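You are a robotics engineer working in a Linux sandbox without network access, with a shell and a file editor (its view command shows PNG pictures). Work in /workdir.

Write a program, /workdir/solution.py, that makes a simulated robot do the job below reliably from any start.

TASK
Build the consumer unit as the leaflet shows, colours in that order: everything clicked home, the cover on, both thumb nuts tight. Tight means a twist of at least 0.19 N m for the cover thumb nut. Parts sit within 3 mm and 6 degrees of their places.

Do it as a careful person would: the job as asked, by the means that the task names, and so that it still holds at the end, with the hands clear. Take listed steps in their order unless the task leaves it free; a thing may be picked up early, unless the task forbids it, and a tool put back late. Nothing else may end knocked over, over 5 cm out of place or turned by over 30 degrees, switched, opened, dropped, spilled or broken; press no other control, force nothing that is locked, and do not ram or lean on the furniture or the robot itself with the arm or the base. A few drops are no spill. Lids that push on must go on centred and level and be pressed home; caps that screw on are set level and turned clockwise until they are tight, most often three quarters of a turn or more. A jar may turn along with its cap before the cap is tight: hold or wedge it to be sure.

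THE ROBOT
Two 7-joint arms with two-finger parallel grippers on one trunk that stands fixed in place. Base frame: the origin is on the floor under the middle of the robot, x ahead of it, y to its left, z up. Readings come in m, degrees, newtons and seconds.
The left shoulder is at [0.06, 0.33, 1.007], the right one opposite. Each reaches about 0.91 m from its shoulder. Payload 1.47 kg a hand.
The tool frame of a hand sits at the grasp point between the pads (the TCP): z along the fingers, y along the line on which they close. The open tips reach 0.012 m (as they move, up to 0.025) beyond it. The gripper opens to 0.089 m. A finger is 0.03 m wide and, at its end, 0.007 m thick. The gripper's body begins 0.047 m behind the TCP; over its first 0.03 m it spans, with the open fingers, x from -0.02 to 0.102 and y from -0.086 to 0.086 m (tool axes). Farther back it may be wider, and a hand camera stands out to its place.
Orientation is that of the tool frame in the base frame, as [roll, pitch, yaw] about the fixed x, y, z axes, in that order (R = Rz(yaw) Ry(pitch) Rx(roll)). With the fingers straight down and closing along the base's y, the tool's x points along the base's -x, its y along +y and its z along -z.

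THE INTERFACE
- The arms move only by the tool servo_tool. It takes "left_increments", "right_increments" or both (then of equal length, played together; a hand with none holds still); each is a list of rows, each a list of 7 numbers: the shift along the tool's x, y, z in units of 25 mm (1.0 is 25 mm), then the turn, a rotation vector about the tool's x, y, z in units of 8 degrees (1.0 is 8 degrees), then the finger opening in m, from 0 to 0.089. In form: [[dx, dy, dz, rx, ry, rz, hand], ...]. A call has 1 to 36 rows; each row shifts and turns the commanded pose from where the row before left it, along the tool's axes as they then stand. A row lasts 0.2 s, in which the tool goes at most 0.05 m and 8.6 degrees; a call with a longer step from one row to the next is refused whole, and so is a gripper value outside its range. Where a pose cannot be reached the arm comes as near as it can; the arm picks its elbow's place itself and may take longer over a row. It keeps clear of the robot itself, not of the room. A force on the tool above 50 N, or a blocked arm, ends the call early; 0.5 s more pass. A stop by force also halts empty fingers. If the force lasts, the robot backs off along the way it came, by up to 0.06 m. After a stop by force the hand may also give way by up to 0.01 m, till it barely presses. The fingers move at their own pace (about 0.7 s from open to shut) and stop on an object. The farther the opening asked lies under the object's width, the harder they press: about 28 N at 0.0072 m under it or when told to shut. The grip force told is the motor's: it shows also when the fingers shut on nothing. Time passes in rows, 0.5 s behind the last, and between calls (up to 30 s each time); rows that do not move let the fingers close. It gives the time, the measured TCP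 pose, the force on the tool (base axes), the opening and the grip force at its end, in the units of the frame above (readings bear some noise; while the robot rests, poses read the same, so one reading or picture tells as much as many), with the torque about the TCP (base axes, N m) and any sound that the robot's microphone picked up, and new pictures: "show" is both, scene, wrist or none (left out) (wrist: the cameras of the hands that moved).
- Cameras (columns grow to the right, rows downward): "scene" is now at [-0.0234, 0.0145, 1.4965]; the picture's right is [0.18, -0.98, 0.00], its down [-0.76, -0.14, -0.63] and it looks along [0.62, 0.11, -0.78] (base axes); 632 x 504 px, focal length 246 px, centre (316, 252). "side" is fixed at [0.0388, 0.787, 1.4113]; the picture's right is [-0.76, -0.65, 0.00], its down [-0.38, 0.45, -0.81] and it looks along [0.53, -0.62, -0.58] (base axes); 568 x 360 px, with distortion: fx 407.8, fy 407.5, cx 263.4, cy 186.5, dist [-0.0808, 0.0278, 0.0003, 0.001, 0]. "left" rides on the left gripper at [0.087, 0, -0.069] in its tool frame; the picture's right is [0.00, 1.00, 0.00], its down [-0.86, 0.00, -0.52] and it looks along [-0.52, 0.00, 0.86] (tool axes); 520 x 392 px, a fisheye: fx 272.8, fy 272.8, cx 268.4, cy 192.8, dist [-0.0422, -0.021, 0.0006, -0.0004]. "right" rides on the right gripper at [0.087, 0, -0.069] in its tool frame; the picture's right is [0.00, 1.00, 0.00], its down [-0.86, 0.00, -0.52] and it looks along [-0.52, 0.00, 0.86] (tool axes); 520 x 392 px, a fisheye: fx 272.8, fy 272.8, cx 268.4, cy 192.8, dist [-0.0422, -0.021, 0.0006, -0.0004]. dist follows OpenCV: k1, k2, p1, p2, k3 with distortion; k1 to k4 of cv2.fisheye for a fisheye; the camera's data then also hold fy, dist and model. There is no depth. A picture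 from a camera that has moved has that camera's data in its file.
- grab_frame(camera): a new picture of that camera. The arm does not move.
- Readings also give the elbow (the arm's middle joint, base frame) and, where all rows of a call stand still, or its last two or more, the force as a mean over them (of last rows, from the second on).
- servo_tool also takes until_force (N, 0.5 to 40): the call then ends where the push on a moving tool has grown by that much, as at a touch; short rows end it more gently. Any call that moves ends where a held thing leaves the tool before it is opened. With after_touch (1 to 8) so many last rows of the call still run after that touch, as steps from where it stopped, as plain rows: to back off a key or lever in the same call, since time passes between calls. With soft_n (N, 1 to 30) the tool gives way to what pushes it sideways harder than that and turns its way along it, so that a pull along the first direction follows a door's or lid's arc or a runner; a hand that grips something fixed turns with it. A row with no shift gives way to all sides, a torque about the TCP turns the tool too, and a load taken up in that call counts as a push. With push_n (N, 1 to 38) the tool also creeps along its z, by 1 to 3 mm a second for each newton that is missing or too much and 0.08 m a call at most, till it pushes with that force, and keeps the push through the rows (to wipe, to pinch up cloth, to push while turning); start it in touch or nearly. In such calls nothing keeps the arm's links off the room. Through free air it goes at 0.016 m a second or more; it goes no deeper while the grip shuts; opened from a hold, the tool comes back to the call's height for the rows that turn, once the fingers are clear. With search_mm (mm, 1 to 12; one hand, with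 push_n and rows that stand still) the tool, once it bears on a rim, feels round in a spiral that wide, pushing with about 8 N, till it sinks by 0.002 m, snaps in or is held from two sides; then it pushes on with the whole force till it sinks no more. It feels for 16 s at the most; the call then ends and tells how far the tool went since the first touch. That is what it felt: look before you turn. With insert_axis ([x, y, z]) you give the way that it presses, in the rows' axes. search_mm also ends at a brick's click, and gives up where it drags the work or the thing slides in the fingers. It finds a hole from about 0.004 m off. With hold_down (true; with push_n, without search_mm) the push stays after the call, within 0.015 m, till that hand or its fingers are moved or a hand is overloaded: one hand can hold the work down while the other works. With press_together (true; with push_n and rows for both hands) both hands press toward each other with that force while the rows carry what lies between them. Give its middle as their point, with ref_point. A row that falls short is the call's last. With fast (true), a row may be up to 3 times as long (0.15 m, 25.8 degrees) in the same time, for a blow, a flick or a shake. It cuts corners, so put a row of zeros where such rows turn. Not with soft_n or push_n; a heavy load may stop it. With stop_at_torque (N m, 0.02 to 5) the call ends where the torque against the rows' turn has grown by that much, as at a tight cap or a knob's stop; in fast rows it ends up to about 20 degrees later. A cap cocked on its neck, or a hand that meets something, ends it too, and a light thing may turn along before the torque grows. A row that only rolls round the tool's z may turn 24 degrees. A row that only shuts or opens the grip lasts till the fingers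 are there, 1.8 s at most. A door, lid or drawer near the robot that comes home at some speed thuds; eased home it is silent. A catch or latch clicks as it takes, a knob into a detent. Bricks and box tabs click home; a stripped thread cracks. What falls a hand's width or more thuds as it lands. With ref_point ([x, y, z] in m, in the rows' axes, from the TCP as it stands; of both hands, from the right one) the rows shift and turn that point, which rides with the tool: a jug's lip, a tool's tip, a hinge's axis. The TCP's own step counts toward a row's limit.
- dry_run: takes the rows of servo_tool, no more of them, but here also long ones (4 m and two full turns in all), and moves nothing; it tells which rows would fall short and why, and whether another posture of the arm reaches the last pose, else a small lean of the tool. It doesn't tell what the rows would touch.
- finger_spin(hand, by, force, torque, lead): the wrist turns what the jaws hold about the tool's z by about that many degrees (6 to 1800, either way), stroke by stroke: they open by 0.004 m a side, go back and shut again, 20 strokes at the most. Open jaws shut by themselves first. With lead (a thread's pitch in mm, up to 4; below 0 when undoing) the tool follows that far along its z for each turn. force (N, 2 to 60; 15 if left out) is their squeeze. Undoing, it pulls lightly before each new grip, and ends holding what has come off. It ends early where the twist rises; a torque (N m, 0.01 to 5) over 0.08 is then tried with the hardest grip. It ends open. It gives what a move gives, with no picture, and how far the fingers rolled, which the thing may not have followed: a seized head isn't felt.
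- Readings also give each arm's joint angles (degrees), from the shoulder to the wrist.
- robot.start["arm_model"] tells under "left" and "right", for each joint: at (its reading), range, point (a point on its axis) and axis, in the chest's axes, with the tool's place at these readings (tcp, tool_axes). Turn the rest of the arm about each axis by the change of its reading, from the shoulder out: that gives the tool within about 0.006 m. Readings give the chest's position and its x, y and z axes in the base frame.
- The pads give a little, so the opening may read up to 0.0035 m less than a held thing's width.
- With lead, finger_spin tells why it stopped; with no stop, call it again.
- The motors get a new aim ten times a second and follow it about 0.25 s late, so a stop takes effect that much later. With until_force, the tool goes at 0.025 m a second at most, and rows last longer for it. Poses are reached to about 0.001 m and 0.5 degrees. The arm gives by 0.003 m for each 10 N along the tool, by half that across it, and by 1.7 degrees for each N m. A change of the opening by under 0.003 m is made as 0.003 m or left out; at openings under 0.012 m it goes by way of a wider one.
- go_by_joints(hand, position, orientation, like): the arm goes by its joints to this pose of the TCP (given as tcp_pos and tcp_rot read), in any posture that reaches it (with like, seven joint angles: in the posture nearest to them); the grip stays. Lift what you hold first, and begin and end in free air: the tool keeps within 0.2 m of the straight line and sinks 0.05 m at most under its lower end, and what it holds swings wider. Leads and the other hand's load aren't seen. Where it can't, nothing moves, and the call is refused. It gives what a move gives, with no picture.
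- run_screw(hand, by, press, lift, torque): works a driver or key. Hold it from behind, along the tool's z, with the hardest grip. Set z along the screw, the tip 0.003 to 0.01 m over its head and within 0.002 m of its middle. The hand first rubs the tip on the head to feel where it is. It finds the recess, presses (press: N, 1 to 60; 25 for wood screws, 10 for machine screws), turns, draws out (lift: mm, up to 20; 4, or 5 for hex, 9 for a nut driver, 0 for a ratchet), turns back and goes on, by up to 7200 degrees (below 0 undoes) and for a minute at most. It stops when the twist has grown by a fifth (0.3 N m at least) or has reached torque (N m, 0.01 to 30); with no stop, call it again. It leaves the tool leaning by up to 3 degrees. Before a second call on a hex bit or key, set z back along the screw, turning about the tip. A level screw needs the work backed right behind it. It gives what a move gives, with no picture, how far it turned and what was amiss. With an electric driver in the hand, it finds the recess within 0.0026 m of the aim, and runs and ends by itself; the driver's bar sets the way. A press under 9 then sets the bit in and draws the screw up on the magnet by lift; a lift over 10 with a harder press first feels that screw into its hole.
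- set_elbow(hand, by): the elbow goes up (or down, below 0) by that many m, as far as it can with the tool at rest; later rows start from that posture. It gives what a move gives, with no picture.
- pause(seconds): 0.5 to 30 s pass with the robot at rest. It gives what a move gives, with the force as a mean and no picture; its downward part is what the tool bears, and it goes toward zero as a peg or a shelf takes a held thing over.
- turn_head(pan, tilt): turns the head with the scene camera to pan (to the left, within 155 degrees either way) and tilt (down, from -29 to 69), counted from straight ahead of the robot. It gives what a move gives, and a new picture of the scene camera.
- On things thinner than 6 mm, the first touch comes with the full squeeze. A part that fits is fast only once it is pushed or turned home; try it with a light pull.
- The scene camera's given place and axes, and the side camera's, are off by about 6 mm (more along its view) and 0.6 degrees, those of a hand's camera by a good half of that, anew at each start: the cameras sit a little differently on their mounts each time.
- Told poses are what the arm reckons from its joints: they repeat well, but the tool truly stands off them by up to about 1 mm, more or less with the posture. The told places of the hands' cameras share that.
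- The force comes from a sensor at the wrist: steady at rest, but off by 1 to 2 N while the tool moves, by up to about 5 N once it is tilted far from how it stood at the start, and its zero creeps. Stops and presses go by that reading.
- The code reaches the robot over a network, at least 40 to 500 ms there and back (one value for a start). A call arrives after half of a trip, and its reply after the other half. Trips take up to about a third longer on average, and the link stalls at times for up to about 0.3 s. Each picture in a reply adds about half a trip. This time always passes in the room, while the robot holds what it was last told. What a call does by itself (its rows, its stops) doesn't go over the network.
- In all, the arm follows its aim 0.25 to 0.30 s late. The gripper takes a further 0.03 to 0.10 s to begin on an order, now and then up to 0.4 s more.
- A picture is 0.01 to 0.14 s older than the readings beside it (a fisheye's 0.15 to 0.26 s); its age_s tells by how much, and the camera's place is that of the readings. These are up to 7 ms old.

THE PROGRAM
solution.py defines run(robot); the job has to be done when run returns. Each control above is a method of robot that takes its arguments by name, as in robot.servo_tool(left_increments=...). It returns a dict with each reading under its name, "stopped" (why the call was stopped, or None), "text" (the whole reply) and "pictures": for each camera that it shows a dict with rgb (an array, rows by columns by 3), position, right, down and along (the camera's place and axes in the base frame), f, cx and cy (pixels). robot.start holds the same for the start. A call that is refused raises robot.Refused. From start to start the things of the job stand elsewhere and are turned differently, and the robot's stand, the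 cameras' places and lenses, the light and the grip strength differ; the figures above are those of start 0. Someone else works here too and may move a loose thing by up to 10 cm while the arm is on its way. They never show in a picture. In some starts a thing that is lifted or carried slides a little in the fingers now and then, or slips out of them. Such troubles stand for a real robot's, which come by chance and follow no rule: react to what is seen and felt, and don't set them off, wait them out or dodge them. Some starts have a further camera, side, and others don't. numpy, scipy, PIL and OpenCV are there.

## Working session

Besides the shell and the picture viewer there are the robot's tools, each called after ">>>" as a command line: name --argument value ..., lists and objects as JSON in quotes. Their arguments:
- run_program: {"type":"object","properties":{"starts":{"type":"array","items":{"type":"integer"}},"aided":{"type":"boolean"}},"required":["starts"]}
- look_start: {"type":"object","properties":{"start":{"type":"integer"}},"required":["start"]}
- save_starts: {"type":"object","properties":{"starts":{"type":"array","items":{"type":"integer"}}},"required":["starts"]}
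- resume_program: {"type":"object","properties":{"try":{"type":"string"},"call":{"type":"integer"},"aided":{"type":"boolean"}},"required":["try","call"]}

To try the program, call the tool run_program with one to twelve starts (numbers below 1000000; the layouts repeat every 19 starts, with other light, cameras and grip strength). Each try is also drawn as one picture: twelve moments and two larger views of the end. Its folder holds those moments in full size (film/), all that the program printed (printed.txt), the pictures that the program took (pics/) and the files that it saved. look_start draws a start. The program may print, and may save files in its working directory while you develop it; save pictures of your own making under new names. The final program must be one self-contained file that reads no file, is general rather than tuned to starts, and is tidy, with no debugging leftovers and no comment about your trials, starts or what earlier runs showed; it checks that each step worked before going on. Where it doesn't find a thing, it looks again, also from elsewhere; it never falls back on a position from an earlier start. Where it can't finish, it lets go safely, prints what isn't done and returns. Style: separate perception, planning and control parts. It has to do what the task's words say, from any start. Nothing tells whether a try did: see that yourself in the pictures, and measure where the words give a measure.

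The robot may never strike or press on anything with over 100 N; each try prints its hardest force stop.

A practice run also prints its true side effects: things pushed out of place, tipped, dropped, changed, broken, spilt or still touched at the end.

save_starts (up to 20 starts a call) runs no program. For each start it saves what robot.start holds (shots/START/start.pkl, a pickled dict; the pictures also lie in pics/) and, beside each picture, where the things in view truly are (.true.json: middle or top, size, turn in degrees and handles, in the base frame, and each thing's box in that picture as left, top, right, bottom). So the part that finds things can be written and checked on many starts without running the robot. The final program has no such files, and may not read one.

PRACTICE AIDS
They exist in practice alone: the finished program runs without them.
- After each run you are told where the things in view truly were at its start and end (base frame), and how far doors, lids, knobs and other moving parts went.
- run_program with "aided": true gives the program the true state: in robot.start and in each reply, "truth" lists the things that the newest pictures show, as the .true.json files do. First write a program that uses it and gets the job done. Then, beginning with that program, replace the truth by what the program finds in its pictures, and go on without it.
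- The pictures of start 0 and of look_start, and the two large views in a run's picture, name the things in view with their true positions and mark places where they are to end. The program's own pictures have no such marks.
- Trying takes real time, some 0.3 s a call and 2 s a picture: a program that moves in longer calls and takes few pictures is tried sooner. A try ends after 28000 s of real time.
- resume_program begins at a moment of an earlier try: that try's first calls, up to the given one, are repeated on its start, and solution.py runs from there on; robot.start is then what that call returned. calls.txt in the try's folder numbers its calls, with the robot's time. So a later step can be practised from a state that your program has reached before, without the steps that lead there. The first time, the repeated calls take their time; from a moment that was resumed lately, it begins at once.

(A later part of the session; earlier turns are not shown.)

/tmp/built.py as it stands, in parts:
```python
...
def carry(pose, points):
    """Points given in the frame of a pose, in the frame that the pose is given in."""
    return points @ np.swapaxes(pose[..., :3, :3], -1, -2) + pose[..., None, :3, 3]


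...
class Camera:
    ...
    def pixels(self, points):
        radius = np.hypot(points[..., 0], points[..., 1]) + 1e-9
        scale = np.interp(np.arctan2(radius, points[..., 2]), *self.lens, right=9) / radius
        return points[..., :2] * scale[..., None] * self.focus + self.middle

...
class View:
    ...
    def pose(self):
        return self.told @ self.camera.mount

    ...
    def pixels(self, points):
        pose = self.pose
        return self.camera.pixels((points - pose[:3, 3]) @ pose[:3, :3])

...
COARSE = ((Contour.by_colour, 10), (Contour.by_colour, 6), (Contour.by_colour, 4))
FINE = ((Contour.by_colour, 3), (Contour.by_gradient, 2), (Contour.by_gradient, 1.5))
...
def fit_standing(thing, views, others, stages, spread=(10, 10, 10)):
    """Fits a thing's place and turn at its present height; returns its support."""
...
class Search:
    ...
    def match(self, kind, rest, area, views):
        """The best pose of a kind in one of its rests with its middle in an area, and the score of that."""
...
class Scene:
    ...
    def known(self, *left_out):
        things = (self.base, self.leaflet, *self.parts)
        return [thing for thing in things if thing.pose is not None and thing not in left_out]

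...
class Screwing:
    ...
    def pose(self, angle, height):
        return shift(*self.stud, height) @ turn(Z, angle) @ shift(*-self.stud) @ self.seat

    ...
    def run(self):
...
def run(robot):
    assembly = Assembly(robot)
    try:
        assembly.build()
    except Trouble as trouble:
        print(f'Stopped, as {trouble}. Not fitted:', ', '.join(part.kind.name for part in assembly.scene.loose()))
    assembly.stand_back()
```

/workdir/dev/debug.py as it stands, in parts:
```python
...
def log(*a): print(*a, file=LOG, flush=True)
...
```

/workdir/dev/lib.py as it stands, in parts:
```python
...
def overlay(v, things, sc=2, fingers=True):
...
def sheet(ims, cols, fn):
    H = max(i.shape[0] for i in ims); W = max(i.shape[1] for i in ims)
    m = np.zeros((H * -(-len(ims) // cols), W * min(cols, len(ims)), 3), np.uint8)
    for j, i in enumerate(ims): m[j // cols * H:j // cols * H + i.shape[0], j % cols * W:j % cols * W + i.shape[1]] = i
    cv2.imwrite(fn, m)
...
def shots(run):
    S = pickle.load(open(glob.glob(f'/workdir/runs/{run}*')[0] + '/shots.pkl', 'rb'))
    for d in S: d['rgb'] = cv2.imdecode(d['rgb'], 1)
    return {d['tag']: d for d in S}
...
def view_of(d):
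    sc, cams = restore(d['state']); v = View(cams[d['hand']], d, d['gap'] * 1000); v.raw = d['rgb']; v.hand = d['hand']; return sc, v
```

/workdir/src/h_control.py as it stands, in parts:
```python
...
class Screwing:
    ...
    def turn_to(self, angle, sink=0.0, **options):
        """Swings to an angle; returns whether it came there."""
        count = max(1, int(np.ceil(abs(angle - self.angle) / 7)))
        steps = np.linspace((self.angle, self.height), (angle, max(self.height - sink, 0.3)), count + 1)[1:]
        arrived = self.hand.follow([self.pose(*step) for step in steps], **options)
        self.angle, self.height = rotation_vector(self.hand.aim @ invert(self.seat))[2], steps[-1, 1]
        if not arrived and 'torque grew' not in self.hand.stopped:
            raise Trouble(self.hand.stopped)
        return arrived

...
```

>>> run_program --starts '[19,22,23,24,25,28]' --aided true

```text
start 19: the program ran to its end; ended at 2682 s after 1541 calls; force stops 1, the hardest at 50 N; side effects: none; picture: runs/024_start19/film.png
truly, at the start (base frame, m): consumer unit cover middle [0.676, 0.468, 0.761], turned -16.0 degrees; main switch module middle [0.856, -0.231, 0.758], turned 140.0 degrees; surge module middle [0.746, -0.321, 0.749], turned -78.0 degrees; earth leakage module middle [0.598, -0.272, 0.758], turned -102.0 degrees; purple breaker middle [0.654, -0.14, 0.778], turned -91.0 degrees; purple breaker middle [0.598, -0.038, 0.778], turned -103.0 degrees; blue breaker middle [0.769, -0.136, 0.778], turned -99.0 degrees; yellow breaker middle [0.705, -0.194, 0.778], turned -99.0 degrees; green breaker middle [0.585, -0.102, 0.778], turned -95.0 degrees; green breaker middle [0.535, -0.146, 0.778], turned -89.0 degrees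; neutral bar middle [0.558, 0.076, 0.747], turned -169.0 degrees; earth bar middle [0.524, 0.243, 0.747], turned -156.0 degrees; cable grommet middle [0.51, -0.212, 0.751], turned -174.0 degrees; cable grommet middle [0.502, 0.157, 0.751], turned 69.0 degrees; blanking plate middle [0.649, -0.352, 0.75], turned 117.0 degrees; cover thumb nut middle [0.458, 0.388, 0.747], turned 21.0 degrees
truly, at the end (base frame, m): consumer unit cover middle [0.696, 0.136, 0.788], turned -90.0 degrees; main switch module middle [0.683, 0.234, 0.793], turned -90.0 degrees; surge module middle [0.684, 0.207, 0.789], turned -90.0 degrees; earth leakage module middle [0.683, 0.18, 0.793], turned -90.0 degrees; purple breaker middle [0.683, 0.135, 0.793], turned -89.0 degrees; purple breaker middle [0.683, 0.153, 0.793], turned -90.0 degrees; blue breaker middle [0.683, 0.117, 0.793], turned -90.0 degrees; yellow breaker middle [0.683, 0.099, 0.793], turned -90.0 degrees; green breaker middle [0.683, 0.062, 0.793], turned -90.0 degrees; green breaker middle [0.683, 0.081, 0.793], turned -90.0 degrees; neutral bar middle [0.757, 0.213, 0.76], turned -90.0 degrees; earth bar middle [0.757, 0.107, 0.76], turned 90.0 degrees; cable grommet middle [0.62, 0.095, 0.752], turned 141.0 degrees; cable grommet middle [0.62, 0.165, 0.752], turned 69.0 degrees; blanking plate middle [0.649, -0.352, 0.75], turned 117.0 degrees; cover thumb nut middle [0.623, 0.255, 0.816], turned -44.0 degrees
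Stopped, as the thumb nut could not be brought to its place. Not fitted: thumb nut, blanking plate, blanking plate

start 22: the program ran to its end; ended at 1010 s after 509 calls; force stops 0; side effects: none; picture: runs/024_start22/film.png
truly, at the start (base frame, m): consumer unit cover middle [0.67, 0.416, 0.761], turned 5.0 degrees; main switch module middle [0.817, 0.009, 0.778], turned -12.0 degrees; surge module middle [0.605, -0.36, 0.749], turned 156.0 degrees; earth leakage module middle [0.467, -0.304, 0.758], turned 80.0 degrees; purple breaker middle [0.629, -0.184, 0.778], turned -101.0 degrees; purple breaker middle [0.541, -0.14, 0.778], turned -92.0 degrees; blue breaker middle [0.806, -0.171, 0.778], turned -102.0 degrees; yellow breaker middle [0.662, -0.241, 0.778], turned -113.0 degrees; green breaker middle [0.706, -0.126, 0.778], turned -78.0 degrees; green breaker middle [0.521, -0.204, 0.778], turned -85.0 degrees; neutral bar middle [0.484, 0.229, 0.747], turned -69.0 degrees; earth bar middle [0.781, 0.262, 0.747], turned -17.0 degrees; cable grommet middle [0.534, -0.094, 0.751], turned -158.0 degrees; cable grommet middle [0.532, 0.155, 0.751], turned -77.0 degrees; blanking plate middle [0.786, -0.343, 0.75], turned 42.0 degrees; cover thumb nut middle [0.525, 0.076, 0.747], turned 116.0 degrees
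truly, at the end (base frame, m): consumer unit cover middle [0.67, 0.416, 0.761], turned 5.0 degrees; main switch module middle [0.683, 0.184, 0.793], turned -90.0 degrees; surge module middle [0.683, 0.157, 0.788], turned -90.0 degrees; earth leakage module middle [0.467, -0.304, 0.758], turned 80.0 degrees; purple breaker middle [0.629, -0.184, 0.778], turned -101.0 degrees; purple breaker middle [0.541, -0.14, 0.778], turned -92.0 degrees; blue breaker middle [0.806, -0.171, 0.778], turned -102.0 degrees; yellow breaker middle [0.662, -0.241, 0.778], turned -113.0 degrees; green breaker middle [0.706, -0.126, 0.778], turned -78.0 degrees; green breaker middle [0.521, -0.204, 0.778], turned -85.0 degrees; neutral bar middle [0.757, 0.163, 0.76], turned 90.0 degrees; earth bar middle [0.757, 0.057, 0.76], turned 90.0 degrees; cable grommet middle [0.62, 0.045, 0.752], turned -69.0 degrees; cable grommet middle [0.62, 0.115, 0.752], turned -77.0 degrees; blanking plate middle [0.786, -0.343, 0.75], turned 42.0 degrees; cover thumb nut middle [0.525, 0.076, 0.747], turned 116.0 degrees
Stopped, as the earth leakage module could not be brought to its place. Not fitted: earth leakage module, purple breaker, purple breaker, blue breaker, yellow breaker, green breaker, green breaker, cover, thumb nut, thumb nut, blanking plate, blanking plate

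start 23: the program ran to its end; ended at 1096 s after 530 calls; force stops 0; side effects: none; picture: runs/024_start23/film.png
truly, at the start (base frame, m): consumer unit cover middle [0.609, 0.296, 0.761], turned -148.0 degrees; main switch module middle [0.735, -0.228, 0.758], turned -23.0 degrees; surge module middle [0.533, -0.171, 0.774], turned 15.0 degrees; earth leakage module middle [0.673, -0.457, 0.758], turned 81.0 degrees; purple breaker middle [0.589, -0.316, 0.778], turned -88.0 degrees; purple breaker middle [0.449, -0.169, 0.778], turned -95.0 degrees; blue breaker middle [0.722, -0.343, 0.778], turned -57.0 degrees; yellow breaker middle [0.579, -0.377, 0.778], turned -102.0 degrees; green breaker middle [0.595, -0.241, 0.778], turned -85.0 degrees; green breaker middle [0.492, -0.264, 0.778], turned -94.0 degrees; neutral bar middle [0.525, -0.007, 0.747], turned 110.0 degrees; earth bar middle [0.441, 0.081, 0.747], turned -59.0 degrees; cable grommet middle [0.769, -0.075, 0.751], turned 132.0 degrees; cable grommet middle [0.779, -0.143, 0.751], turned -88.0 degrees; blanking plate middle [0.487, -0.397, 0.75], turned -172.0 degrees; cover thumb nut middle [0.426, -0.097, 0.747], turned 149.0 degrees
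truly, at the end (base frame, m): consumer unit cover middle [0.609, 0.296, 0.761], turned -148.0 degrees; main switch module middle [0.735, -0.228, 0.758], turned -23.0 degrees; surge module middle [0.533, -0.171, 0.774], turned 15.0 degrees; earth leakage module middle [0.673, -0.457, 0.758], turned 81.0 degrees; purple breaker middle [0.589, -0.316, 0.778], turned -88.0 degrees; purple breaker middle [0.449, -0.169, 0.778], turned -95.0 degrees; blue breaker middle [0.722, -0.343, 0.778], turned -57.0 degrees; yellow breaker middle [0.579, -0.377, 0.778], turned -102.0 degrees; green breaker middle [0.595, -0.241, 0.778], turned -85.0 degrees; green breaker middle [0.492, -0.264, 0.778], turned -94.0 degrees; neutral bar middle [0.707, 0.063, 0.76], turned 90.0 degrees; earth bar middle [0.707, -0.036, 0.763], turned -90.0 degrees; cable grommet middle [0.57, -0.055, 0.752], turned 129.0 degrees; cable grommet middle [0.57, 0.015, 0.752], turned -74.0 degrees; blanking plate middle [0.487, -0.397, 0.75], turned -172.0 degrees; cover thumb nut middle [0.426, -0.097, 0.747], turned 149.0 degrees
Stopped, as the earth bar could not be brought to its place. Not fitted: earth bar, main switch, surge module, earth leakage module, purple breaker, purple breaker, blue breaker, yellow breaker, green breaker, green breaker, cover, thumb nut, thumb nut, blanking plate, blanking plate

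start 24: the program ran to its end; ended at 1507 s after 715 calls; force stops 0; side effects: none; picture: runs/024_start24/film.png
truly, at the start (base frame, m): consumer unit cover middle [0.674, 0.481, 0.761], turned 42.0 degrees; main switch module middle [0.704, -0.128, 0.778], turned -6.0 degrees; surge module middle [0.752, -0.386, 0.749], turned -6.0 degrees; earth leakage module middle [0.49, -0.417, 0.758], turned -164.0 degrees; purple breaker middle [0.586, -0.18, 0.778], turned -67.0 degrees; purple breaker middle [0.475, -0.08, 0.778], turned -105.0 degrees; blue breaker middle [0.721, -0.207, 0.778], turned -76.0 degrees; yellow breaker middle [0.511, -0.238, 0.778], turned -101.0 degrees; green breaker middle [0.586, -0.111, 0.778], turned -83.0 degrees; green breaker middle [0.458, -0.16, 0.778], turned -114.0 degrees; neutral bar middle [0.444, 0.266, 0.747], turned -175.0 degrees; earth bar middle [0.528, 0.096, 0.747], turned -80.0 degrees; cable grommet middle [0.797, 0.033, 0.751], turned -118.0 degrees; cable grommet middle [0.786, -0.268, 0.751], turned 16.0 degrees; blanking plate middle [0.678, -0.267, 0.75], turned -60.0 degrees; cover thumb nut middle [0.504, 0.022, 0.747], turned 25.0 degrees
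truly, at the end (base frame, m): consumer unit cover middle [0.645, 0.084, 0.788], turned -90.0 degrees; main switch module middle [0.633, 0.184, 0.793], turned -90.0 degrees; surge module middle [0.633, 0.157, 0.788], turned -90.0 degrees; earth leakage module middle [0.633, 0.13, 0.793], turned -90.0 degrees; purple breaker middle [0.633, 0.085, 0.793], turned -90.0 degrees; purple breaker middle [0.633, 0.103, 0.793], turned -90.0 degrees; blue breaker middle [0.633, 0.067, 0.793], turned -90.0 degrees; yellow breaker middle [0.633, 0.05, 0.793], turned -90.0 degrees; green breaker middle [0.633, 0.031, 0.793], turned -90.0 degrees; green breaker middle [0.633, 0.013, 0.793], turned -90.0 degrees; neutral bar middle [0.707, 0.163, 0.76], turned 90.0 degrees; earth bar middle [0.707, 0.057, 0.76], turned 90.0 degrees; cable grommet middle [0.57, 0.045, 0.752], turned -133.0 degrees; cable grommet middle [0.57, 0.115, 0.752], turned 16.0 degrees; blanking plate middle [0.634, -0.006, 0.811], turned 90.0 degrees; cover thumb nut middle [0.573, 0.205, 0.816], turned 5.0 degrees

start 25: the program ran to its end; ended at 1564 s after 822 calls; force stops 0; side effects: none; picture: runs/024_start25/film.png
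truly, at the start (base frame, m): consumer unit cover middle [0.698, 0.526, 0.761], turned -121.0 degrees; main switch module middle [0.504, -0.288, 0.758], turned -114.0 degrees; surge module middle [0.747, -0.282, 0.749], turned 112.0 degrees; earth leakage module middle [0.881, -0.118, 0.758], turned -78.0 degrees; purple breaker middle [0.628, -0.123, 0.778], turned -76.0 degrees; purple breaker middle [0.502, -0.075, 0.778], turned -74.0 degrees; blue breaker middle [0.748, -0.197, 0.778], turned -99.0 degrees; yellow breaker middle [0.643, -0.174, 0.778], turned -99.0 degrees; green breaker middle [0.655, -0.078, 0.778], turned -91.0 degrees; green breaker middle [0.522, -0.154, 0.778], turned -91.0 degrees; neutral bar middle [0.52, 0.069, 0.747], turned 155.0 degrees; earth bar middle [0.457, 0.17, 0.747], turned -119.0 degrees; cable grommet middle [0.559, -0.019, 0.751], turned 107.0 degrees; cable grommet middle [0.748, -0.1, 0.751], turned -45.0 degrees; blanking plate middle [0.641, -0.26, 0.75], turned -111.0 degrees; cover thumb nut middle [0.519, 0.253, 0.747], turned -49.0 degrees
truly, at the end (base frame, m): consumer unit cover middle [0.698, 0.526, 0.761], turned -121.0 degrees; main switch module middle [0.504, -0.288, 0.758], turned -114.0 degrees; surge module middle [0.747, -0.282, 0.749], turned 112.0 degrees; earth leakage module middle [0.881, -0.118, 0.758], turned -78.0 degrees; purple breaker middle [0.628, -0.123, 0.778], turned -76.0 degrees; purple breaker middle [0.502, -0.075, 0.778], turned -74.0 degrees; blue breaker middle [0.748, -0.197, 0.778], turned -99.0 degrees; yellow breaker middle [0.643, -0.174, 0.778], turned -99.0 degrees; green breaker middle [0.655, -0.078, 0.778], turned -91.0 degrees; green breaker middle [0.522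, -0.154, 0.778], turned -91.0 degrees; neutral bar middle [0.757, 0.215, 0.763], turned -90.0 degrees; earth bar middle [0.457, 0.17, 0.747], turned -119.0 degrees; cable grommet middle [0.62, 0.165, 0.752], turned 92.0 degrees; cable grommet middle [0.62, 0.095, 0.752], turned -59.0 degrees; blanking plate middle [0.641, -0.26, 0.75], turned -111.0 degrees; cover thumb nut middle [0.519, 0.253, 0.747], turned -49.0 degrees
Stopped, as the neutral bar could not be brought to its place. Not fitted: neutral bar, earth bar, main switch, surge module, earth leakage module, purple breaker, purple breaker, blue breaker, yellow breaker, green breaker, green breaker, cover, thumb nut, thumb nut, blanking plate, blanking plate

start 28: the program ran to its end; ended at 1673 s after 784 calls; force stops 0; side effects: none; picture: runs/024_start28/film.png
truly, at the start (base frame, m): consumer unit cover middle [0.72, 0.411, 0.761], turned -15.0 degrees; main switch module middle [0.854, -0.353, 0.758], turned 169.0 degrees; surge module middle [0.67, -0.49, 0.749], turned -47.0 degrees; earth leakage module middle [0.677, -0.371, 0.758], turned -14.0 degrees; purple breaker middle [0.635, -0.257, 0.778], turned -91.0 degrees; purple breaker middle [0.506, -0.181, 0.778], turned -95.0 degrees; blue breaker middle [0.761, -0.208, 0.778], turned -86.0 degrees; yellow breaker middle [0.676, -0.297, 0.778], turned -92.0 degrees; green breaker middle [0.633, -0.201, 0.778], turned -69.0 degrees; green breaker middle [0.509, -0.22, 0.778], turned -90.0 degrees; neutral bar middle [0.63, 0.25, 0.747], turned 176.0 degrees; earth bar middle [0.501, 0.071, 0.747], turned 95.0 degrees; cable grommet middle [0.515, 0.183, 0.751], turned 176.0 degrees; cable grommet middle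 [0.488, -0.352, 0.751], turned 141.0 degrees; blanking plate middle [0.516, -0.099, 0.75], turned -16.0 degrees; cover thumb nut middle [0.554, -0.021, 0.747], turned 131.0 degrees
truly, at the end (base frame, m): consumer unit cover middle [0.696, 0.034, 0.803], turned -90.0 degrees; main switch module middle [0.683, 0.134, 0.794], turned -90.0 degrees; surge module middle [0.684, 0.107, 0.789], turned -90.0 degrees; earth leakage module middle [0.683, 0.08, 0.793], turned -90.0 degrees; purple breaker middle [0.684, 0.053, 0.793], turned -90.0 degrees; purple breaker middle [0.684, 0.035, 0.793], turned -90.0 degrees; blue breaker middle [0.683, 0.016, 0.793], turned -90.0 degrees; yellow breaker middle [0.683, -0.001, 0.793], turned -90.0 degrees; green breaker middle [0.683, -0.019, 0.793], turned -90.0 degrees; green breaker middle [0.683, -0.037, 0.793], turned -90.0 degrees; neutral bar middle [0.757, 0.113, 0.76], turned 90.0 degrees; earth bar middle [0.757, 0.007, 0.76], turned 90.0 degrees; cable grommet middle [0.62, 0.065, 0.752], turned 174.0 degrees; cable grommet middle [0.62, -0.005, 0.752], turned 144.0 degrees; blanking plate middle [0.516, -0.099, 0.75], turned -16.0 degrees; cover thumb nut middle [0.554, -0.021, 0.747], turned 131.0 degrees
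Stopped, as the cover could not be brought to its place. Not fitted: cover, thumb nut, thumb nut, blanking plate, blanking plate
```

```bash
cd /workdir; tail -42 runs/024_start24/log.txt | cut -c1-200; cat > dev/brief.py <<'EOF'
"""brief.py run...: the log without the uneventful lines"""
import sys, re, glob
for r in sys.argv[1:]:
  for f in sorted(glob.glob(f'/workdir/runs/{r}*/log.txt')):
    print('==', f.split('/')[-2]); blocks = re.split(r'\n(?=#|end |survey)', open(f).read())
    for b in blocks:
        if re.search('TROUBLE|NO PLAN|lost|found again|stopped in|stopped \(|pop|thud|crack|Trace|^end |used|out of reach|off \[', b.replace('the torque grew', 'TG').replace('stopped in row', 'sir') if 'torque grew' in b else b) or b.count('feel') > 2:
            L = [re.sub(r' +', ' ', l).replace('; the commanded pose is now the measured one', '')[:150] for l in b.split('\n') if not re.match(r'\s+(base|check #\d+ \[.*\] $)|.*REFUSED|.*torque grew', l)]
            print(re.sub(r' c\d+.*cpu.*', '', L[0]), *L[1:], sep='\n  ')
EOF
```

```text
   check #410 [-0.1  0.   0.   0.   0.  -0.1] 
   picked gap 59.2
#419 t890 cover r0 [620. 485.] left w28 lean 0/0 roll -2/33 FINAL tip [131.2 -12.9  27. ] c3.9 cpu0.1
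   check #424 [ 0.1  0.8  0.   0.   0.  -0.1] 
   inhand [-0.3 -0.1  0.  -0.1  0.3 -0.2] [  0.9 163. ]  true [0.2 0.5 0.9] 0
   base #431 [0.7 0.9 0. ] [646.3  85.4]
     feel 6 True [ 1.1 -0.1 -0.2] CLICK gap 27.2
#436 t919 thumb nut r0 [504.  23.] left w23 lean 0/0 roll 35/-46 FINAL tip [0.  0.  4.5] c3.8 cpu2.9
   check #441 [ 0.2 -0.3  0.   0.   0.  -0. ] 
   picked gap 24.8
   inhand [-1.9 -0.3  0.7 -0.   2.3 -0. ] [ 1. 64.] used true [-0.4  0.1  0.1] 0
   base #447 [ 1.2 -0.6 -0. ] [645.7  84.2]
     feel 6 True [-0.3  0.7  6.1] CLICK gap 24.8
      #545 servo_tool ['stopped in row 13 (left hand): the torque grew by the amount asked; the commanded pose is now the measured one']
     tighten False stroke 24 angle -45 gap 24.4 0.12 0.11 0.08
      #552 servo_tool ['stopped in row 3 (left hand): the torque grew by the amount asked; the commanded pose is now the measured one']
     tighten True stroke 25 angle 17 gap 23.2 0.23 0.18 0.30 0.39
     force/gap 3/18 3/18 3/18 3/18 3/18 4/18 3/18 3/18 4/18 4/18 3/18 3/18 3/18 4/18 3/18 3/18 3/18 4/18 4/18 3/18 3/18 3/18 6/18 2/18 1/2 t1169
#557 t1170 thumb nut r0 [439. 106.] right w23 lean 10/10 roll -61/7 FINAL tip [-1.5  0.   5.1] c6.0 cpu1.1
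   check #563 [ 0.4  0.   0.   0.   0.  -0. ] 
   picked gap 24.8
   inhand [-2.4  0.   2.  -0.   1.1 -0. ] [ 0.5 59. ]  true [-138.3  241.2  -25.6] 0
   base #570 [-0.8  0.4  0.1] [646.2  85. ]
     feel 6 True [-1.6 -0.9  5.6] CLICK gap 24.8
      #672 servo_tool ['stopped in row 3 (right hand): the torque grew by the amount asked; the commanded pose is now the measured one']
     tighten True stroke 25 angle 11 gap 23.2 0.13 0.14 0.19 0.23 0.28 0.33
     force/gap 4/18 5/18 7/18 6/18 6/14 5/2 6/2 4/2 6/2 6/2 6/2 6/2 6/2 6/2 6/2 7/2 6/2 6/2 7/2 5/2 7/2 8/2 5/2 4/2 1/2 t1436
#679 t1437 blanking plate r0 [ 680. -267.] right w27 lean 0/0 roll -66/61 FINAL tip [-8.7  0.  11.2] c4.3 cpu0.6
   check #684 [0.  0.4 0.  0.  0.  0.1] 
   picked gap 28.0
   inhand [-2.1 -0.  -0.2  0.   0.6 -0. ] [ 1. 16.] used true [-0.9 -0.5 -0.9] 0
   base #690 [-0.4 -0.2  0. ] [645.9  85.4]
     feel 14.0 True [-1.8  0.1  1.9]  gap 28.0
     feel 39.0 True [-2.4 -0.  -0.4] CLICK gap 28.0
#696 t1471 blanking plate r0 [ 645. -341.] right w27 lean 0/0 roll -41/63 FINAL tip [-8.7  0.  11.2] c4.3 cpu0.2
   check #701 [-0.6  0.3  0.   0.   0.   0.5] 
   picked gap 28.0
   inhand [-2.1 -0.1  0.6 -0.   2.2  0.1] [ 1. 15.] used true [ -0.6  17.2 -35.8] 0
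   base #707 [-0.  -0.1  0. ] [645.8  85.5]
     feel 14.0 True [-1.7 -0.2  2.3]  gap 28.0
     feel 39.0 True [-2.3 -0.4  0.3] CLICK gap 28.0
end #715 t1507 cpu 91 loose []
```

```bash
cd /workdir && python dev/brief.py 024_start25 | head -60; python dev/brief.py 024_start23 | head -50
```

```text
== 024_start25
#113 t238 neutral bar r0 [530. 85.] left w14 lean 0/0 roll -32/100 FINAL tip [-0. 0. 8.1]
   inhand [ 3.5 -0.7 -0.3 -0. -1.5 -0. ] [ 0.9 303. ] used true [-0.9 0.3 0.7] 1
   feel 14.0 True [-0.6 0.5 5.6] gap 13.9
   feel 14.0 True [-0.3 2.2 5.5] gap 13.9
   feel 14.0 True [-1. 1.8 5.5] gap 13.9
   feel 14.0 True [-0.7 0.3 1.5] gap 13.9
   feel 39.0 True [-0.1 1.2 -1.5] gap 13.9
   feel 14.0 True [0.4 1. 6.1] gap 0.0
   feel 39.0 False [1.7 6.5 6.8] gap 0.0
   feel 14.0 True [0.7 0.3 6.1] gap 0.0
   feel 39.0 False [1.4 4.1 6.4] gap 0.0
   TROUBLE in press_home the part does not click home
#153 t327 neutral bar r0 [758. 214.] left w14 lean 0/0 roll -81/-81 FINAL tip [3.6 0. 8.1]
   inhand [-2.9 -1.2 5.1 -0.8 7.9 0.5] [ 0.9 367. ] used true [-0.4 0.6 5. ] 5
   feel 14.0 True [0.2 0.6 8.2] gap 13.9
   feel 14.0 True [-0.2 2.9 6.9] gap 13.9
   feel 14.0 True [-2.7 1.8 7. ] gap 13.9
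   feel 14.0 True [-1. 0.3 6.5] gap 13.9
   feel 14.0 True [-0.6 -0.8 6.4] gap 13.9
   feel 14.0 True [ 2. -0.6 5.3] gap 13.9
   feel 14.0 True [2.2 0.6 5.4] gap 13.9
   TROUBLE in click_home the part does not go into its seat
   feel 5 False [ 2.4 -0.3 11. ] gap 13.9
   feel 3 True [2.5 0.1 6.7] gap 13.9
   TROUBLE in find_again there is no way through the air
   TROUBLE in find_again there is no way through the air
   TROUBLE in find_again there is no way through the air
   TROUBLE in find_again there is no way through the air
   TROUBLE in find_again there is no way through the air
   TROUBLE in find_again there is no way through the air
   TROUBLE in find_again there is no way through the air
   TROUBLE in find_again there is no way through the air
   TROUBLE in find_again there is no way through the air
   TROUBLE in find_again there is no way through the air
end #822 t1564 cpu 117 loose ['neutral bar', 'earth bar', 'main switch', 'surge module', 'earth leakage module', 'purple breaker', 'purple breaker', '
  
== 024_start23
#43 t83 cable grommet r0 [ 779. -144.] right w27 lean 10/10 roll 147/139 FINAL tip [-8.6 0. 12.5]
   inhand [-1.7 -0. 0. -0. 3. 0. ] [ 1. 31.] used true [-0.2 1.3 -0.3] 0
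   feel 14.0 True [-0.6 0.6 1. ] gap 26.8
   feel 39.0 True [ 0. 2. -4.1] CLICK gap 26.8
#76 t192 cable grommet r0 [490. -85.] left w27 lean 0/0 roll 29/37 FINAL tip [-4.3 0. 9.2]
   inhand [-1. -0.2 -0.2 0. 0.8 0. ] [ 0.8 45. ] true [ 0.2 0.3 -1.2] 0
   feel 14.0 True [ 1. -0. 6.2] gap 26.8
   feel 14.0 True [-0.2 2.5 8. ] gap 26.8
   feel 14.0 True [-0.6 0.4 7.2] gap 26.8
   feel 14.0 True [-0.2 -0.5 2.3] gap 26.8
   feel 39.0 True [ 0.3 1.2 -2.7] CLICK gap 26.8
#105 t254 neutral bar r1 [516. -11.] left w80 lean 0/0 roll -123/27 -> [501. -63.] tip [ 0. -5.4 -3.8]
   #115 servo_tool ['stopped in row 1 (left hand): the held thing left the tool']
   TROUBLE in put_down stopped in row 1 (left hand): the held thing left the tool
   found again #127 neutral bar [489.7 -59.8] -> (array([493.3, -61.2, 747. ]), 1)
#141 t325 neutral bar r0 [450. 170.] left w14 lean 0/0 roll -23/-68 FINAL tip [3.6 0. 8.1]
   inhand [ 0.8 -0.5 -1.2 -0.2 -1.8 -0.2] [ 1. 361.] true [ 0.4 -2.8 0.3] 0
   feel 14.0 True [0.5 1.2 6.2] gap 14.0
   feel 14.0 True [0.8 3.1 6.6] gap 14.0
   feel 14.0 True [-1.9 1.1 6.4] gap 14.0
   feel 14.0 True [-1.8 0.1 2.8] gap 14.0
   feel 39.0 False [-0.2 0.8 -2.7] gap 14.0
   feel 14.0 True [ 0.4 -0.8 4.5] gap 0.0
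   feel 39.0 True [0.1 4.4 5.7] gap 0.0
   feel 14.0 True [0.2 1. 4.7] gap 0.0
   feel 39.0 False [0.5 6.6 5.5] gap 0.0
   TROUBLE in press_home the part does not click home
#181 t411 neutral bar r0 [706. 62.] left w14 lean 0/0 roll -68/-68 FINAL tip [3.6 0. 8.1]
   inhand [ 0.2 -0.5 2.1 -0.2 -5.4 -0.3] [ 0.9 297. ] used true [ 0.3 -5.1 4.5] 5
   feel 14.0 True [1.1 0.4 5.8] gap 14.0
   feel 14.0 True [0.9 2.7 5.6] gap 14.0
   feel 14.0 True [-3.1 1. 5. ] gap 14.0
   feel 14.0 True [-1.6 -0.3 1.6] gap 14.0
   feel 39.0 True [-1.5 -0.3 1.1] gap 14.0
   feel 14.0 True [0.4 0.8 6.2] gap 0.0
   feel 39.0 True [-0.5 4.5 6.7] gap 0.0
   feel 14.0 True [0.5 2.1 6.2] gap 0.0
   feel 39.0 False [0.2 7.1 6.6] gap 0.0
   TROUBLE in press_home the part does not click home
#223 t504 neutral bar r0 [707. 58.] left w14 lean 0/0 roll 113/112 FINAL tip [7.2 0. 8.1]
   inhand [ 0.6 -0.4 2.9 -0.1 3.1 -0.2] [ 0.9 233. ] used true [0.2 2.6 3.7] 5
   feel 14.0 True [0.1 0.7 6.9] gap 14.0
   feel 14.0 True [0.7 3.5 6.5] gap 14.0
   feel 14.0 True [-1.4 1.9 6.1] gap 14.0
   feel 14.0 True [-1.2 -1.1 5.9] gap 14.0
   feel 14.0 True [-0.4 -0.7 5.3] gap 14.0
   feel 14.0 True [2.4 0.1 1.4] gap 14.0
   feel 39.0 True [2.9 0.5 0.7] CLICK gap 14.0
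#273 t595 earth bar r1 [468. 108.] right w80 lean 60/30 roll -1/-90 -> [460. 100.] tip [0. 9. 5.2]/workdir/dev/brief.py:7: SyntaxWarning: invalid escape sequence '\('
  if re.search('TROUBLE|NO PLAN|lost|found again|stopped in|stopped \(|pop|thud|crack|Trace|^end |used|out of reach|off \[', b.replace('the torque grew', 'TG').replace('stopped in row', 'sir') if 'torque grew' in b else b) or b.count('feel') > 2:
/workdir/dev/brief.py:7: SyntaxWarning: invalid escape sequence '\('
  if re.search('TROUBLE|NO PLAN|lost|found again|stopped in|stopped \(|pop|thud|crack|Trace|^end |used|out of reach|off \[', b.replace('the torque grew', 'TG').replace('stopped in row', 'sir') if 'torque grew' in b else b) or b.count('feel') > 2:
```

```bash
cd /workdir && export OMP_NUM_THREADS=1 OPENBLAS_NUM_THREADS=1 && sed -i "s/stopped \\\\(|/stopped .[lr]|/; s/|off \\\\\[/|off ./" dev/brief.py && cat > /tmp/t.py <<'EOF'
exec(open('dev/lib.py').read())
ims = []
for run in sorted(glob.glob('runs/024_*')):
  S = shots(run[5:]); L = open(f'{run}/log.txt').read()
  for m in list(re.finditer(r'#\d+ t\d+ (\D*? bar) r(\d) \[(.*?)\] \w+ (w\d+).*\n(?:      .*\n)*   check #(\d+)', L))[:7]:
    d = S[int(m[5])]; sc, v = view_of(d); p = next(p for p in sc.parts if p.kind.name == m[1])
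    if p.pose is None or p.pose[2, 3] > 748 or 'lost' in L[m.end():m.end() + 6]: continue
    T = [t for t in d['truth'] if t['name'] == m[1]]
    if not T: continue
    c = np.array(T[0]['centre']) * 1000; body = lambda: carry(p.pose, 7 * Z if p.rest else 12 * Z)[0]
    e0 = (c - body()) @ p.pose[:3, :3]; r = fit_standing(p, [v], sc.known(p), COARSE[1:] + FINE); e = (c - body()) @ p.pose[:3, :3]
    print(run[-2:], m[5], m[1][0], 'r' + m[2], m[4], 'before', e0.round(1), 'after', e.round(1), np.round(r, 2), T[0]['size'])
    if m[2] == '0' and m[4] == 'w14' and len(ims) < 4:
        u = v.pixels(p.centre).astype(int); ims.append(overlay(v, [p], 5, False)[max(0, u[1] - 85) * 5:(u[1] + 85) * 5, (u[0] - 35) * 5:(u[0] + 35) * 5])
sheet(ims, 4, 'v/a.png')
EOF
python /tmp/t.py
```

```text
19 82 n r1 w24 before [ 0.5 -0.   3.8] after [ 0.9 -0.   3.5] [  0.93 376.  ] [0.08, 0.014, 0.024]
19 97 n r1 w80 before [ 0.  -0.   5.2] after [-0.6 -0.   5.1] [  0.85 492.  ] [0.08, 0.014, 0.024]
19 110 n r0 w14 before [0.3 1.  0. ] after [1.  0.7 0. ] [  0.97 685.  ] [0.08, 0.014, 0.024]
19 155 n r0 w14 before [-2.2 -0.9  3.4] after [ 0.7 -0.4  3.4] [  0.96 651.  ] [0.08, 0.014, 0.024]
19 186 e r1 w80 before [ 1.2 -0.   3.7] after [ 1.2 -0.   4.7] [  0.97 492.  ] [0.08, 0.014, 0.024]
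19 203 e r1 w24 before [ 1.8 -0.   5.1] after [ 1.4 -0.   5.1] [  1. 414.] [0.08, 0.014, 0.024]
19 217 e r1 w80 before [ 0.9 -0.   4.7] after [ 1.1 -0.   4.9] [  0.94 492.  ] [0.08, 0.014, 0.024]
22 81 n r1 w24 before [ 0.9 -0.   2.7] after [ 0.5 -0.   2.2] [  0.99 396.  ] [0.08, 0.014, 0.024]
22 100 n r1 w24 before [ 0.3 -0.   2.2] after [ 0.4 -0.   1.7] [  0.95 455.  ] [0.08, 0.014, 0.024]
22 114 n r1 w80 before [ 1.  -0.   4.5] after [-0.3 -0.   2. ] [  0.93 493.  ] [0.08, 0.014, 0.024]
22 127 n r0 w14 before [ 0.4 -1.4  0. ] after [-0.7 -0.9  0. ] [  0.98 679.  ] [0.08, 0.014, 0.024]
22 146 n r1 w24 before [-1.5 -0.   3.9] after [-0.7 -0.   3.2] [  0.92 450.  ] [0.08, 0.014, 0.024]
22 162 n r1 w24 before [-1.  -0.   4.1] after [-0.8 -0.   4.2] [  0.99 396.  ] [0.08, 0.014, 0.024]
22 176 n r1 w80 before [-0.9 -0.   3.8] after [-0.  -0.   1.4] [  0.94 492.  ] [0.08, 0.014, 0.024]
23 109 n r1 w80 before [ 0.5 -0.   3.2] after [ 0.3 -0.   3.6] [  1. 402.] [0.08, 0.014, 0.024]
23 132 n r1 w80 before [-0.4 -0.   3.7] after [-0.3 -0.   3.4] [  0.98 492.  ] [0.08, 0.014, 0.024]
23 145 n r0 w14 before [-0.7  0.7  0. ] after [-3.8 -0.5  0. ] [  0.98 681.  ] [0.08, 0.014, 0.024]
23 185 n r0 w14 before [-4.4 -0.9  3.4] after [-5.1 -0.2  3.4] [  0.93 638.  ] [0.08, 0.014, 0.024]
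23 223 n r0 w14 before [-4.3 -1.   3.4] after [0.2 0.3 3.4] [  0.96 666.  ] [0.08, 0.014, 0.024]
23 226 n r0 w14 before [0.2 0.3 3.4] after [1.5 0.3 3.4] [  0.97 667.  ] [0.08, 0.014, 0.024]
23 264 e r1 w24 before [-0.7 -0.   3.7] after [ 0.  -0.   2.4] [  0.89 407.  ] [0.08, 0.014, 0.024]
24 97 n r1 w80 before [ 0.9 -0.   3. ] after [ 0.1 -0.   3. ] [  0.93 492.  ] [0.08, 0.014, 0.024]
24 110 n r0 w14 before [0. 0. 0.] after [ 0.3 -0.7  0. ] [  0.98 693.  ] [0.08, 0.014, 0.024]
24 142 e r1 w80 before [ 0.3 -0.   4. ] after [ 0.1 -0.   4. ] [  0.95 485.  ] [0.08, 0.014, 0.024]
24 157 e r0 w14 before [0. 0. 0.] after [-0.9 -0.4  0. ] [  0.98 687.  ] [0.08, 0.014, 0.024]
25 84 n r1 w24 before [ 0.1 -0.   2.6] after [ 0.7 -0.   2.9] [  0.96 409.  ] [0.08, 0.014, 0.024]
25 98 n r1 w80 before [ 0.9 -0.   4.8] after [ 0.7 -0.   3.5] [  0.95 492.  ] [0.08, 0.014, 0.024]
25 117 n r0 w14 before [0.1 2.2 0. ] after [-0.6  1.   0. ] [  0.98 690.  ] [0.08, 0.014, 0.024]
25 158 n r0 w14 before [-1.9 -0.6  3.4] after [-1.5 -0.2  3.4] [  0.96 639.  ] [0.08, 0.014, 0.024]
28 86 n r1 w24 before [ 0.5 -0.   2.8] after [ 0.4 -0.   2.4] [  0.94 415.  ] [0.08, 0.014, 0.024]
28 100 n r1 w80 before [ 0.5 -0.   3.4] after [ 0.4 -0.   3.1] [  0.89 492.  ] [0.08, 0.014, 0.024]
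28 115 n r0 w80 before [-0.9  0.5  0. ] after [-0.5  0.6  0. ] [  0.84 436.  ] [0.08, 0.014, 0.024]
28 140 e r1 w24 before [-0.2 -0.   3.4] after [ 0.9 -0.   2.2] [  0.94 396.  ] [0.08, 0.014, 0.024]
28 154 e r1 w80 before [-1.4 -0.   4.6] after [-1.7 -0.   3.2] [  0.92 490.  ] [0.08, 0.014, 0.024]
28 169 e r0 w80 before [1. 1. 0.] after [-0.4 -0.   0. ] [  0.78 229.  ] [0.08, 0.014, 0.024]
```

View /workdir/v/a.png

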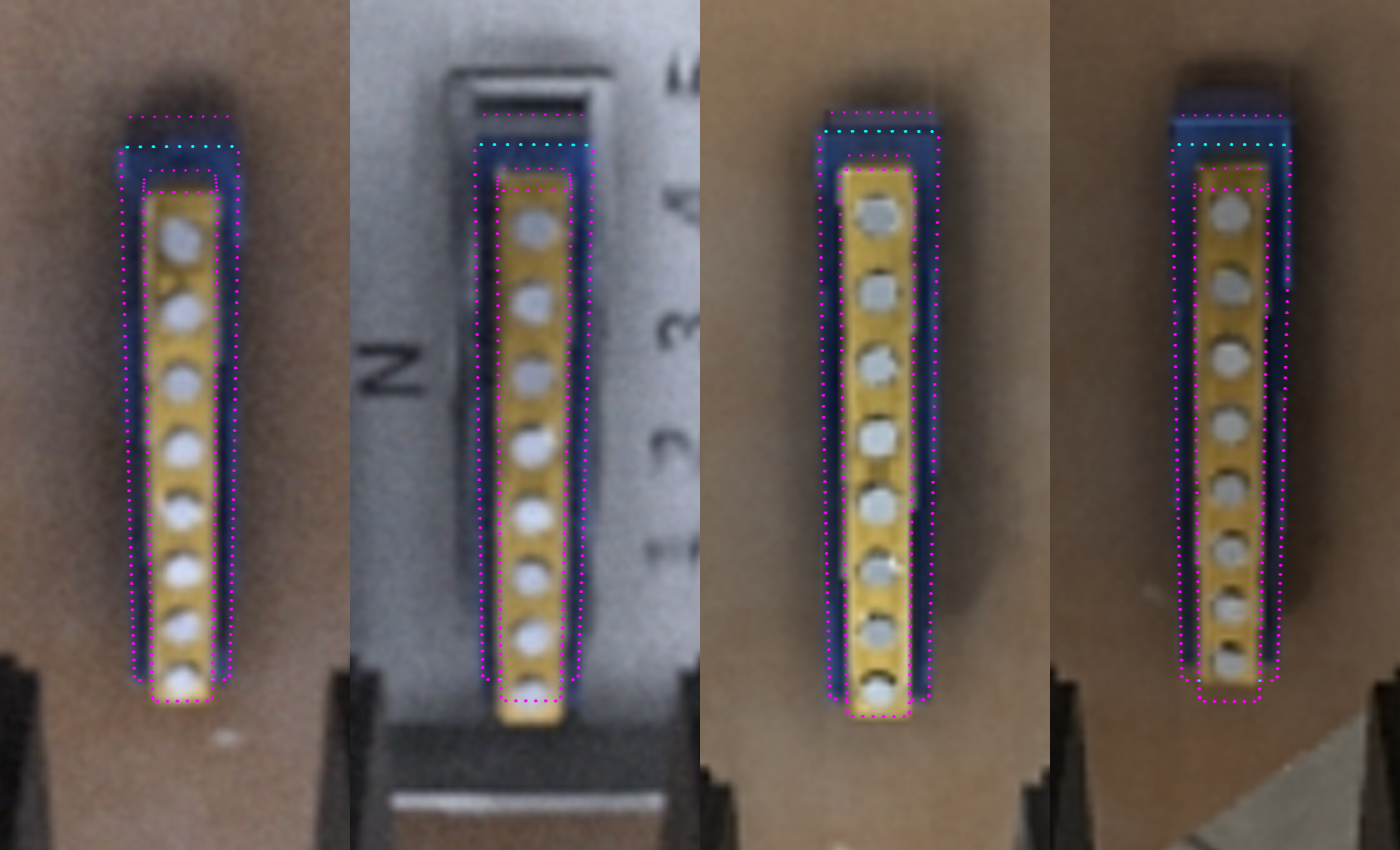

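```bash
cd /workdir && python dev/brief.py 024_start22 | uniq -c | cut -c5-170 | tail -42; python dev/brief.py 024_start28 | uniq -c | cut -c5-170 | tail -32
```

```text
  1    check #351 lost ['earth leakage module']
  1    found again #359 earth leakage module [ 467.2 -304.2] -> (array([ 467.1, -303.5, 757.6]), 2)
  1 #359 t713 earth leakage module r2 [ 436. -327.] right w82 lean 30/60 roll 20/10 -> [535. 175.] tip [-1.2 0. 18.5]
  1    check #363 lost ['earth leakage module']
  1    found again #371 earth leakage module [ 467.3 -304.3] -> (array([ 467.2, -303.6, 757.6]), 2)
  1 #371 t737 earth leakage module r2 [ 436. -327.] right w82 lean 30/60 roll 20/10 -> [535. 175.] tip [-1.2 0. 18.5]
  1    check #375 lost ['earth leakage module']
  1    found again #383 earth leakage module [ 467.4 -303.9] -> (array([ 467.3, -303.6, 757.6]), 2)
  1 #383 t761 earth leakage module r2 [ 437. -327.] right w82 lean 30/60 roll 20/10 -> [535. 175.] tip [-1.2 0. 18.5]
  1    check #387 lost ['earth leakage module']
  1    found again #395 earth leakage module [ 467.5 -304. ] -> (array([ 467.2, -303.6, 757.6]), 2)
  1 #395 t784 earth leakage module r2 [ 436. -327.] right w82 lean 30/60 roll 20/10 -> [535. 175.] tip [-1.2 0. 18.5]
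  1    check #399 lost ['earth leakage module']
  1    found again #407 earth leakage module [ 467.3 -304.3] -> (array([ 467.2, -303.6, 757.6]), 2)
  1 #407 t808 earth leakage module r2 [ 436. -327.] right w82 lean 30/60 roll 20/10 -> [535. 175.] tip [-1.2 0. 18.5]
  1    check #411 lost ['earth leakage module']
  1    found again #419 earth leakage module [ 467.7 -303.7] -> (array([ 467.2, -303.6, 757.6]), 2)
  1 #419 t831 earth leakage module r2 [ 436. -327.] right w82 lean 30/60 roll 20/10 -> [535. 175.] tip [-1.2 0. 18.5]
  1    check #423 lost ['earth leakage module']
  1    found again #431 earth leakage module [ 467.2 -304.2] -> (array([ 467.1, -303.6, 757.6]), 2)
  1 #431 t855 earth leakage module r2 [ 436. -327.] right w82 lean 30/60 roll 20/10 -> [535. 175.] tip [-1.2 0. 18.5]
  1    check #435 lost ['earth leakage module']
  1    found again #443 earth leakage module [ 467.3 -304.3] -> (array([ 467.2, -303.5, 757.6]), 2)
  1 #443 t879 earth leakage module r2 [ 436. -327.] right w82 lean 30/60 roll 20/10 -> [535. 175.] tip [-1.2 0. 18.5]
  1    check #447 lost ['earth leakage module']
  1    found again #455 earth leakage module [ 467.3 -304.2] -> (array([ 467.2, -303.5, 757.6]), 2)
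  1 #455 t902 earth leakage module r2 [ 436. -327.] right w82 lean 30/60 roll 20/10 -> [535. 175.] tip [-1.2 0. 18.5]
  1    check #459 lost ['earth leakage module']
  1    found again #467 earth leakage module [ 467.3 -304.1] -> (array([ 467.1, -303.5, 757.6]), 2)
  1 #467 t926 earth leakage module r2 [ 436. -327.] right w82 lean 30/60 roll 20/10 -> [535. 175.] tip [-1.2 0. 18.5]
  1    check #471 lost ['earth leakage module']
  1    found again #479 earth leakage module [ 467.3 -304.2] -> (array([ 467.1, -303.5, 757.6]), 2)
  1 #479 t949 earth leakage module r2 [ 436. -326.] right w82 lean 30/60 roll 20/10 -> [535. 175.] tip [-1.2 0. 18.5]
  1    check #483 lost ['earth leakage module']
  1    found again #491 earth leakage module [ 467.2 -304.2] -> (array([ 467.1, -303.5, 757.6]), 2)
  1 #491 t973 earth leakage module r2 [ 436. -327.] right w82 lean 30/60 roll 20/10 -> [535. 175.] tip [-1.2 0. 18.5]
  1    check #495 lost ['earth leakage module']
  1    found again #503 earth leakage module [ 467.5 -304.3] -> (array([ 467.2, -303.5, 757.6]), 2)
  1 #503 t996 earth leakage module r2 [ 436. -327.] right w82 lean 30/60 roll 20/10 -> [535. 175.] tip [-1.2 0. 18.5]
  1    check #507 lost ['earth leakage module']
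  1 end #509 t1010 cpu 138 loose ['earth leakage module', 'purple breaker', 'purple breaker', 'blue breaker', 'yellow breaker', 'green breaker', 'green br
  1   
  1    TROUBLE in install stopped in row 4 (left hand): the held thing left the tool
  1    found again #399 earth leakage module [515. 91.3] -> (array([504.5, 99.6, 778.5]), 0)
  1 #415 t910 purple breaker r0 [ 635. -258.] right w45 lean 10/10 roll 94/65 FINAL tip [ 8.3 0. 55.4]
  1    #425 servo_tool ['stopped in row 5 (right hand): the held thing left the tool']
  1    TROUBLE in install stopped in row 5 (right hand): the held thing left the tool
  1    found again #434 purple breaker [ 635.6 -258.2] -> (array([ 640.5, -257.2, 778.5]), 0)
  1 #533 t1192 green breaker r0 [ 510. -220.] right w45 lean 0/0 roll 78/66 FINAL tip [13. 0. 50.]
  1    #543 go_by_joints ['stopped (right hand): the held thing left the tool']
  1    TROUBLE in swing stopped (right hand): the held thing left the tool
  1    found again #552 green breaker [ 510.8 -220.1] -> (array([ 512.3, -221.8, 778.5]), 0)
  1 #583 t1291 cover r0 [695. 460.] left w28 lean 20/20 roll 0/46 FINAL tip [131.2 -11.1 30.1]
  1    inhand [-1.3 -0.2 0.6 0.1 0.8 -0.1] [ 0.8 119. ] true [ 1. -0.8 -0.3] 0
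  1    feel 6 True [-1. -0.8 13.1] CLICK gap 27.2
  1    feel 6 True [ 0.1 1.8 15.9] CLICK gap 27.2
  1    feel 6 True [-0.4 0.1 15.2] CLICK gap 27.2
  1    feel 6 True [-0.7 -1. 13.6] CLICK gap 27.2
  1    feel 6 True [ 0.2 -1.1 13.2] CLICK gap 27.2
  1    feel 6 True [ 0.5 -0.9 14.1] CLICK gap 27.2
  1    feel 6 True [ 1.5 0.2 15.4] CLICK gap 27.2
  1    TROUBLE in lower_over the part does not go down to its place
  1    feel 5 False [-425.9 -1.5 -20.2] CLICK gap 27.2
  1    feel 3 True [-425.7 -1.7 -26.3] CLICK gap 27.2
  1    found again #643 cover [695. 460.] -> (array([694.4, 460.3, 761. ]), 0)
  1 #643 t1393 cover r0 [694. 460.] left w28 lean 20/20 roll 1/45 FINAL tip [131.2 -3.3 39.9]
  1    #651 go_by_joints ['stopped (left hand): the held thing left the tool']
  1    TROUBLE in swing stopped (left hand): the held thing left the tool
  1    found again #719 cover [695.5 34.8] -> None
  1    found again #719 thumb nut [ 655.1 -124.2] -> (array([ 655.2, -124.2, 747. ]), 0)
  1    found again #783 cover None -> None
  1 #783 NO PLAN cover
  1 end #784 t1672 cpu 179 loose ['cover', 'thumb nut', 'thumb nut', 'blanking plate', 'blanking plate']
  1   
```

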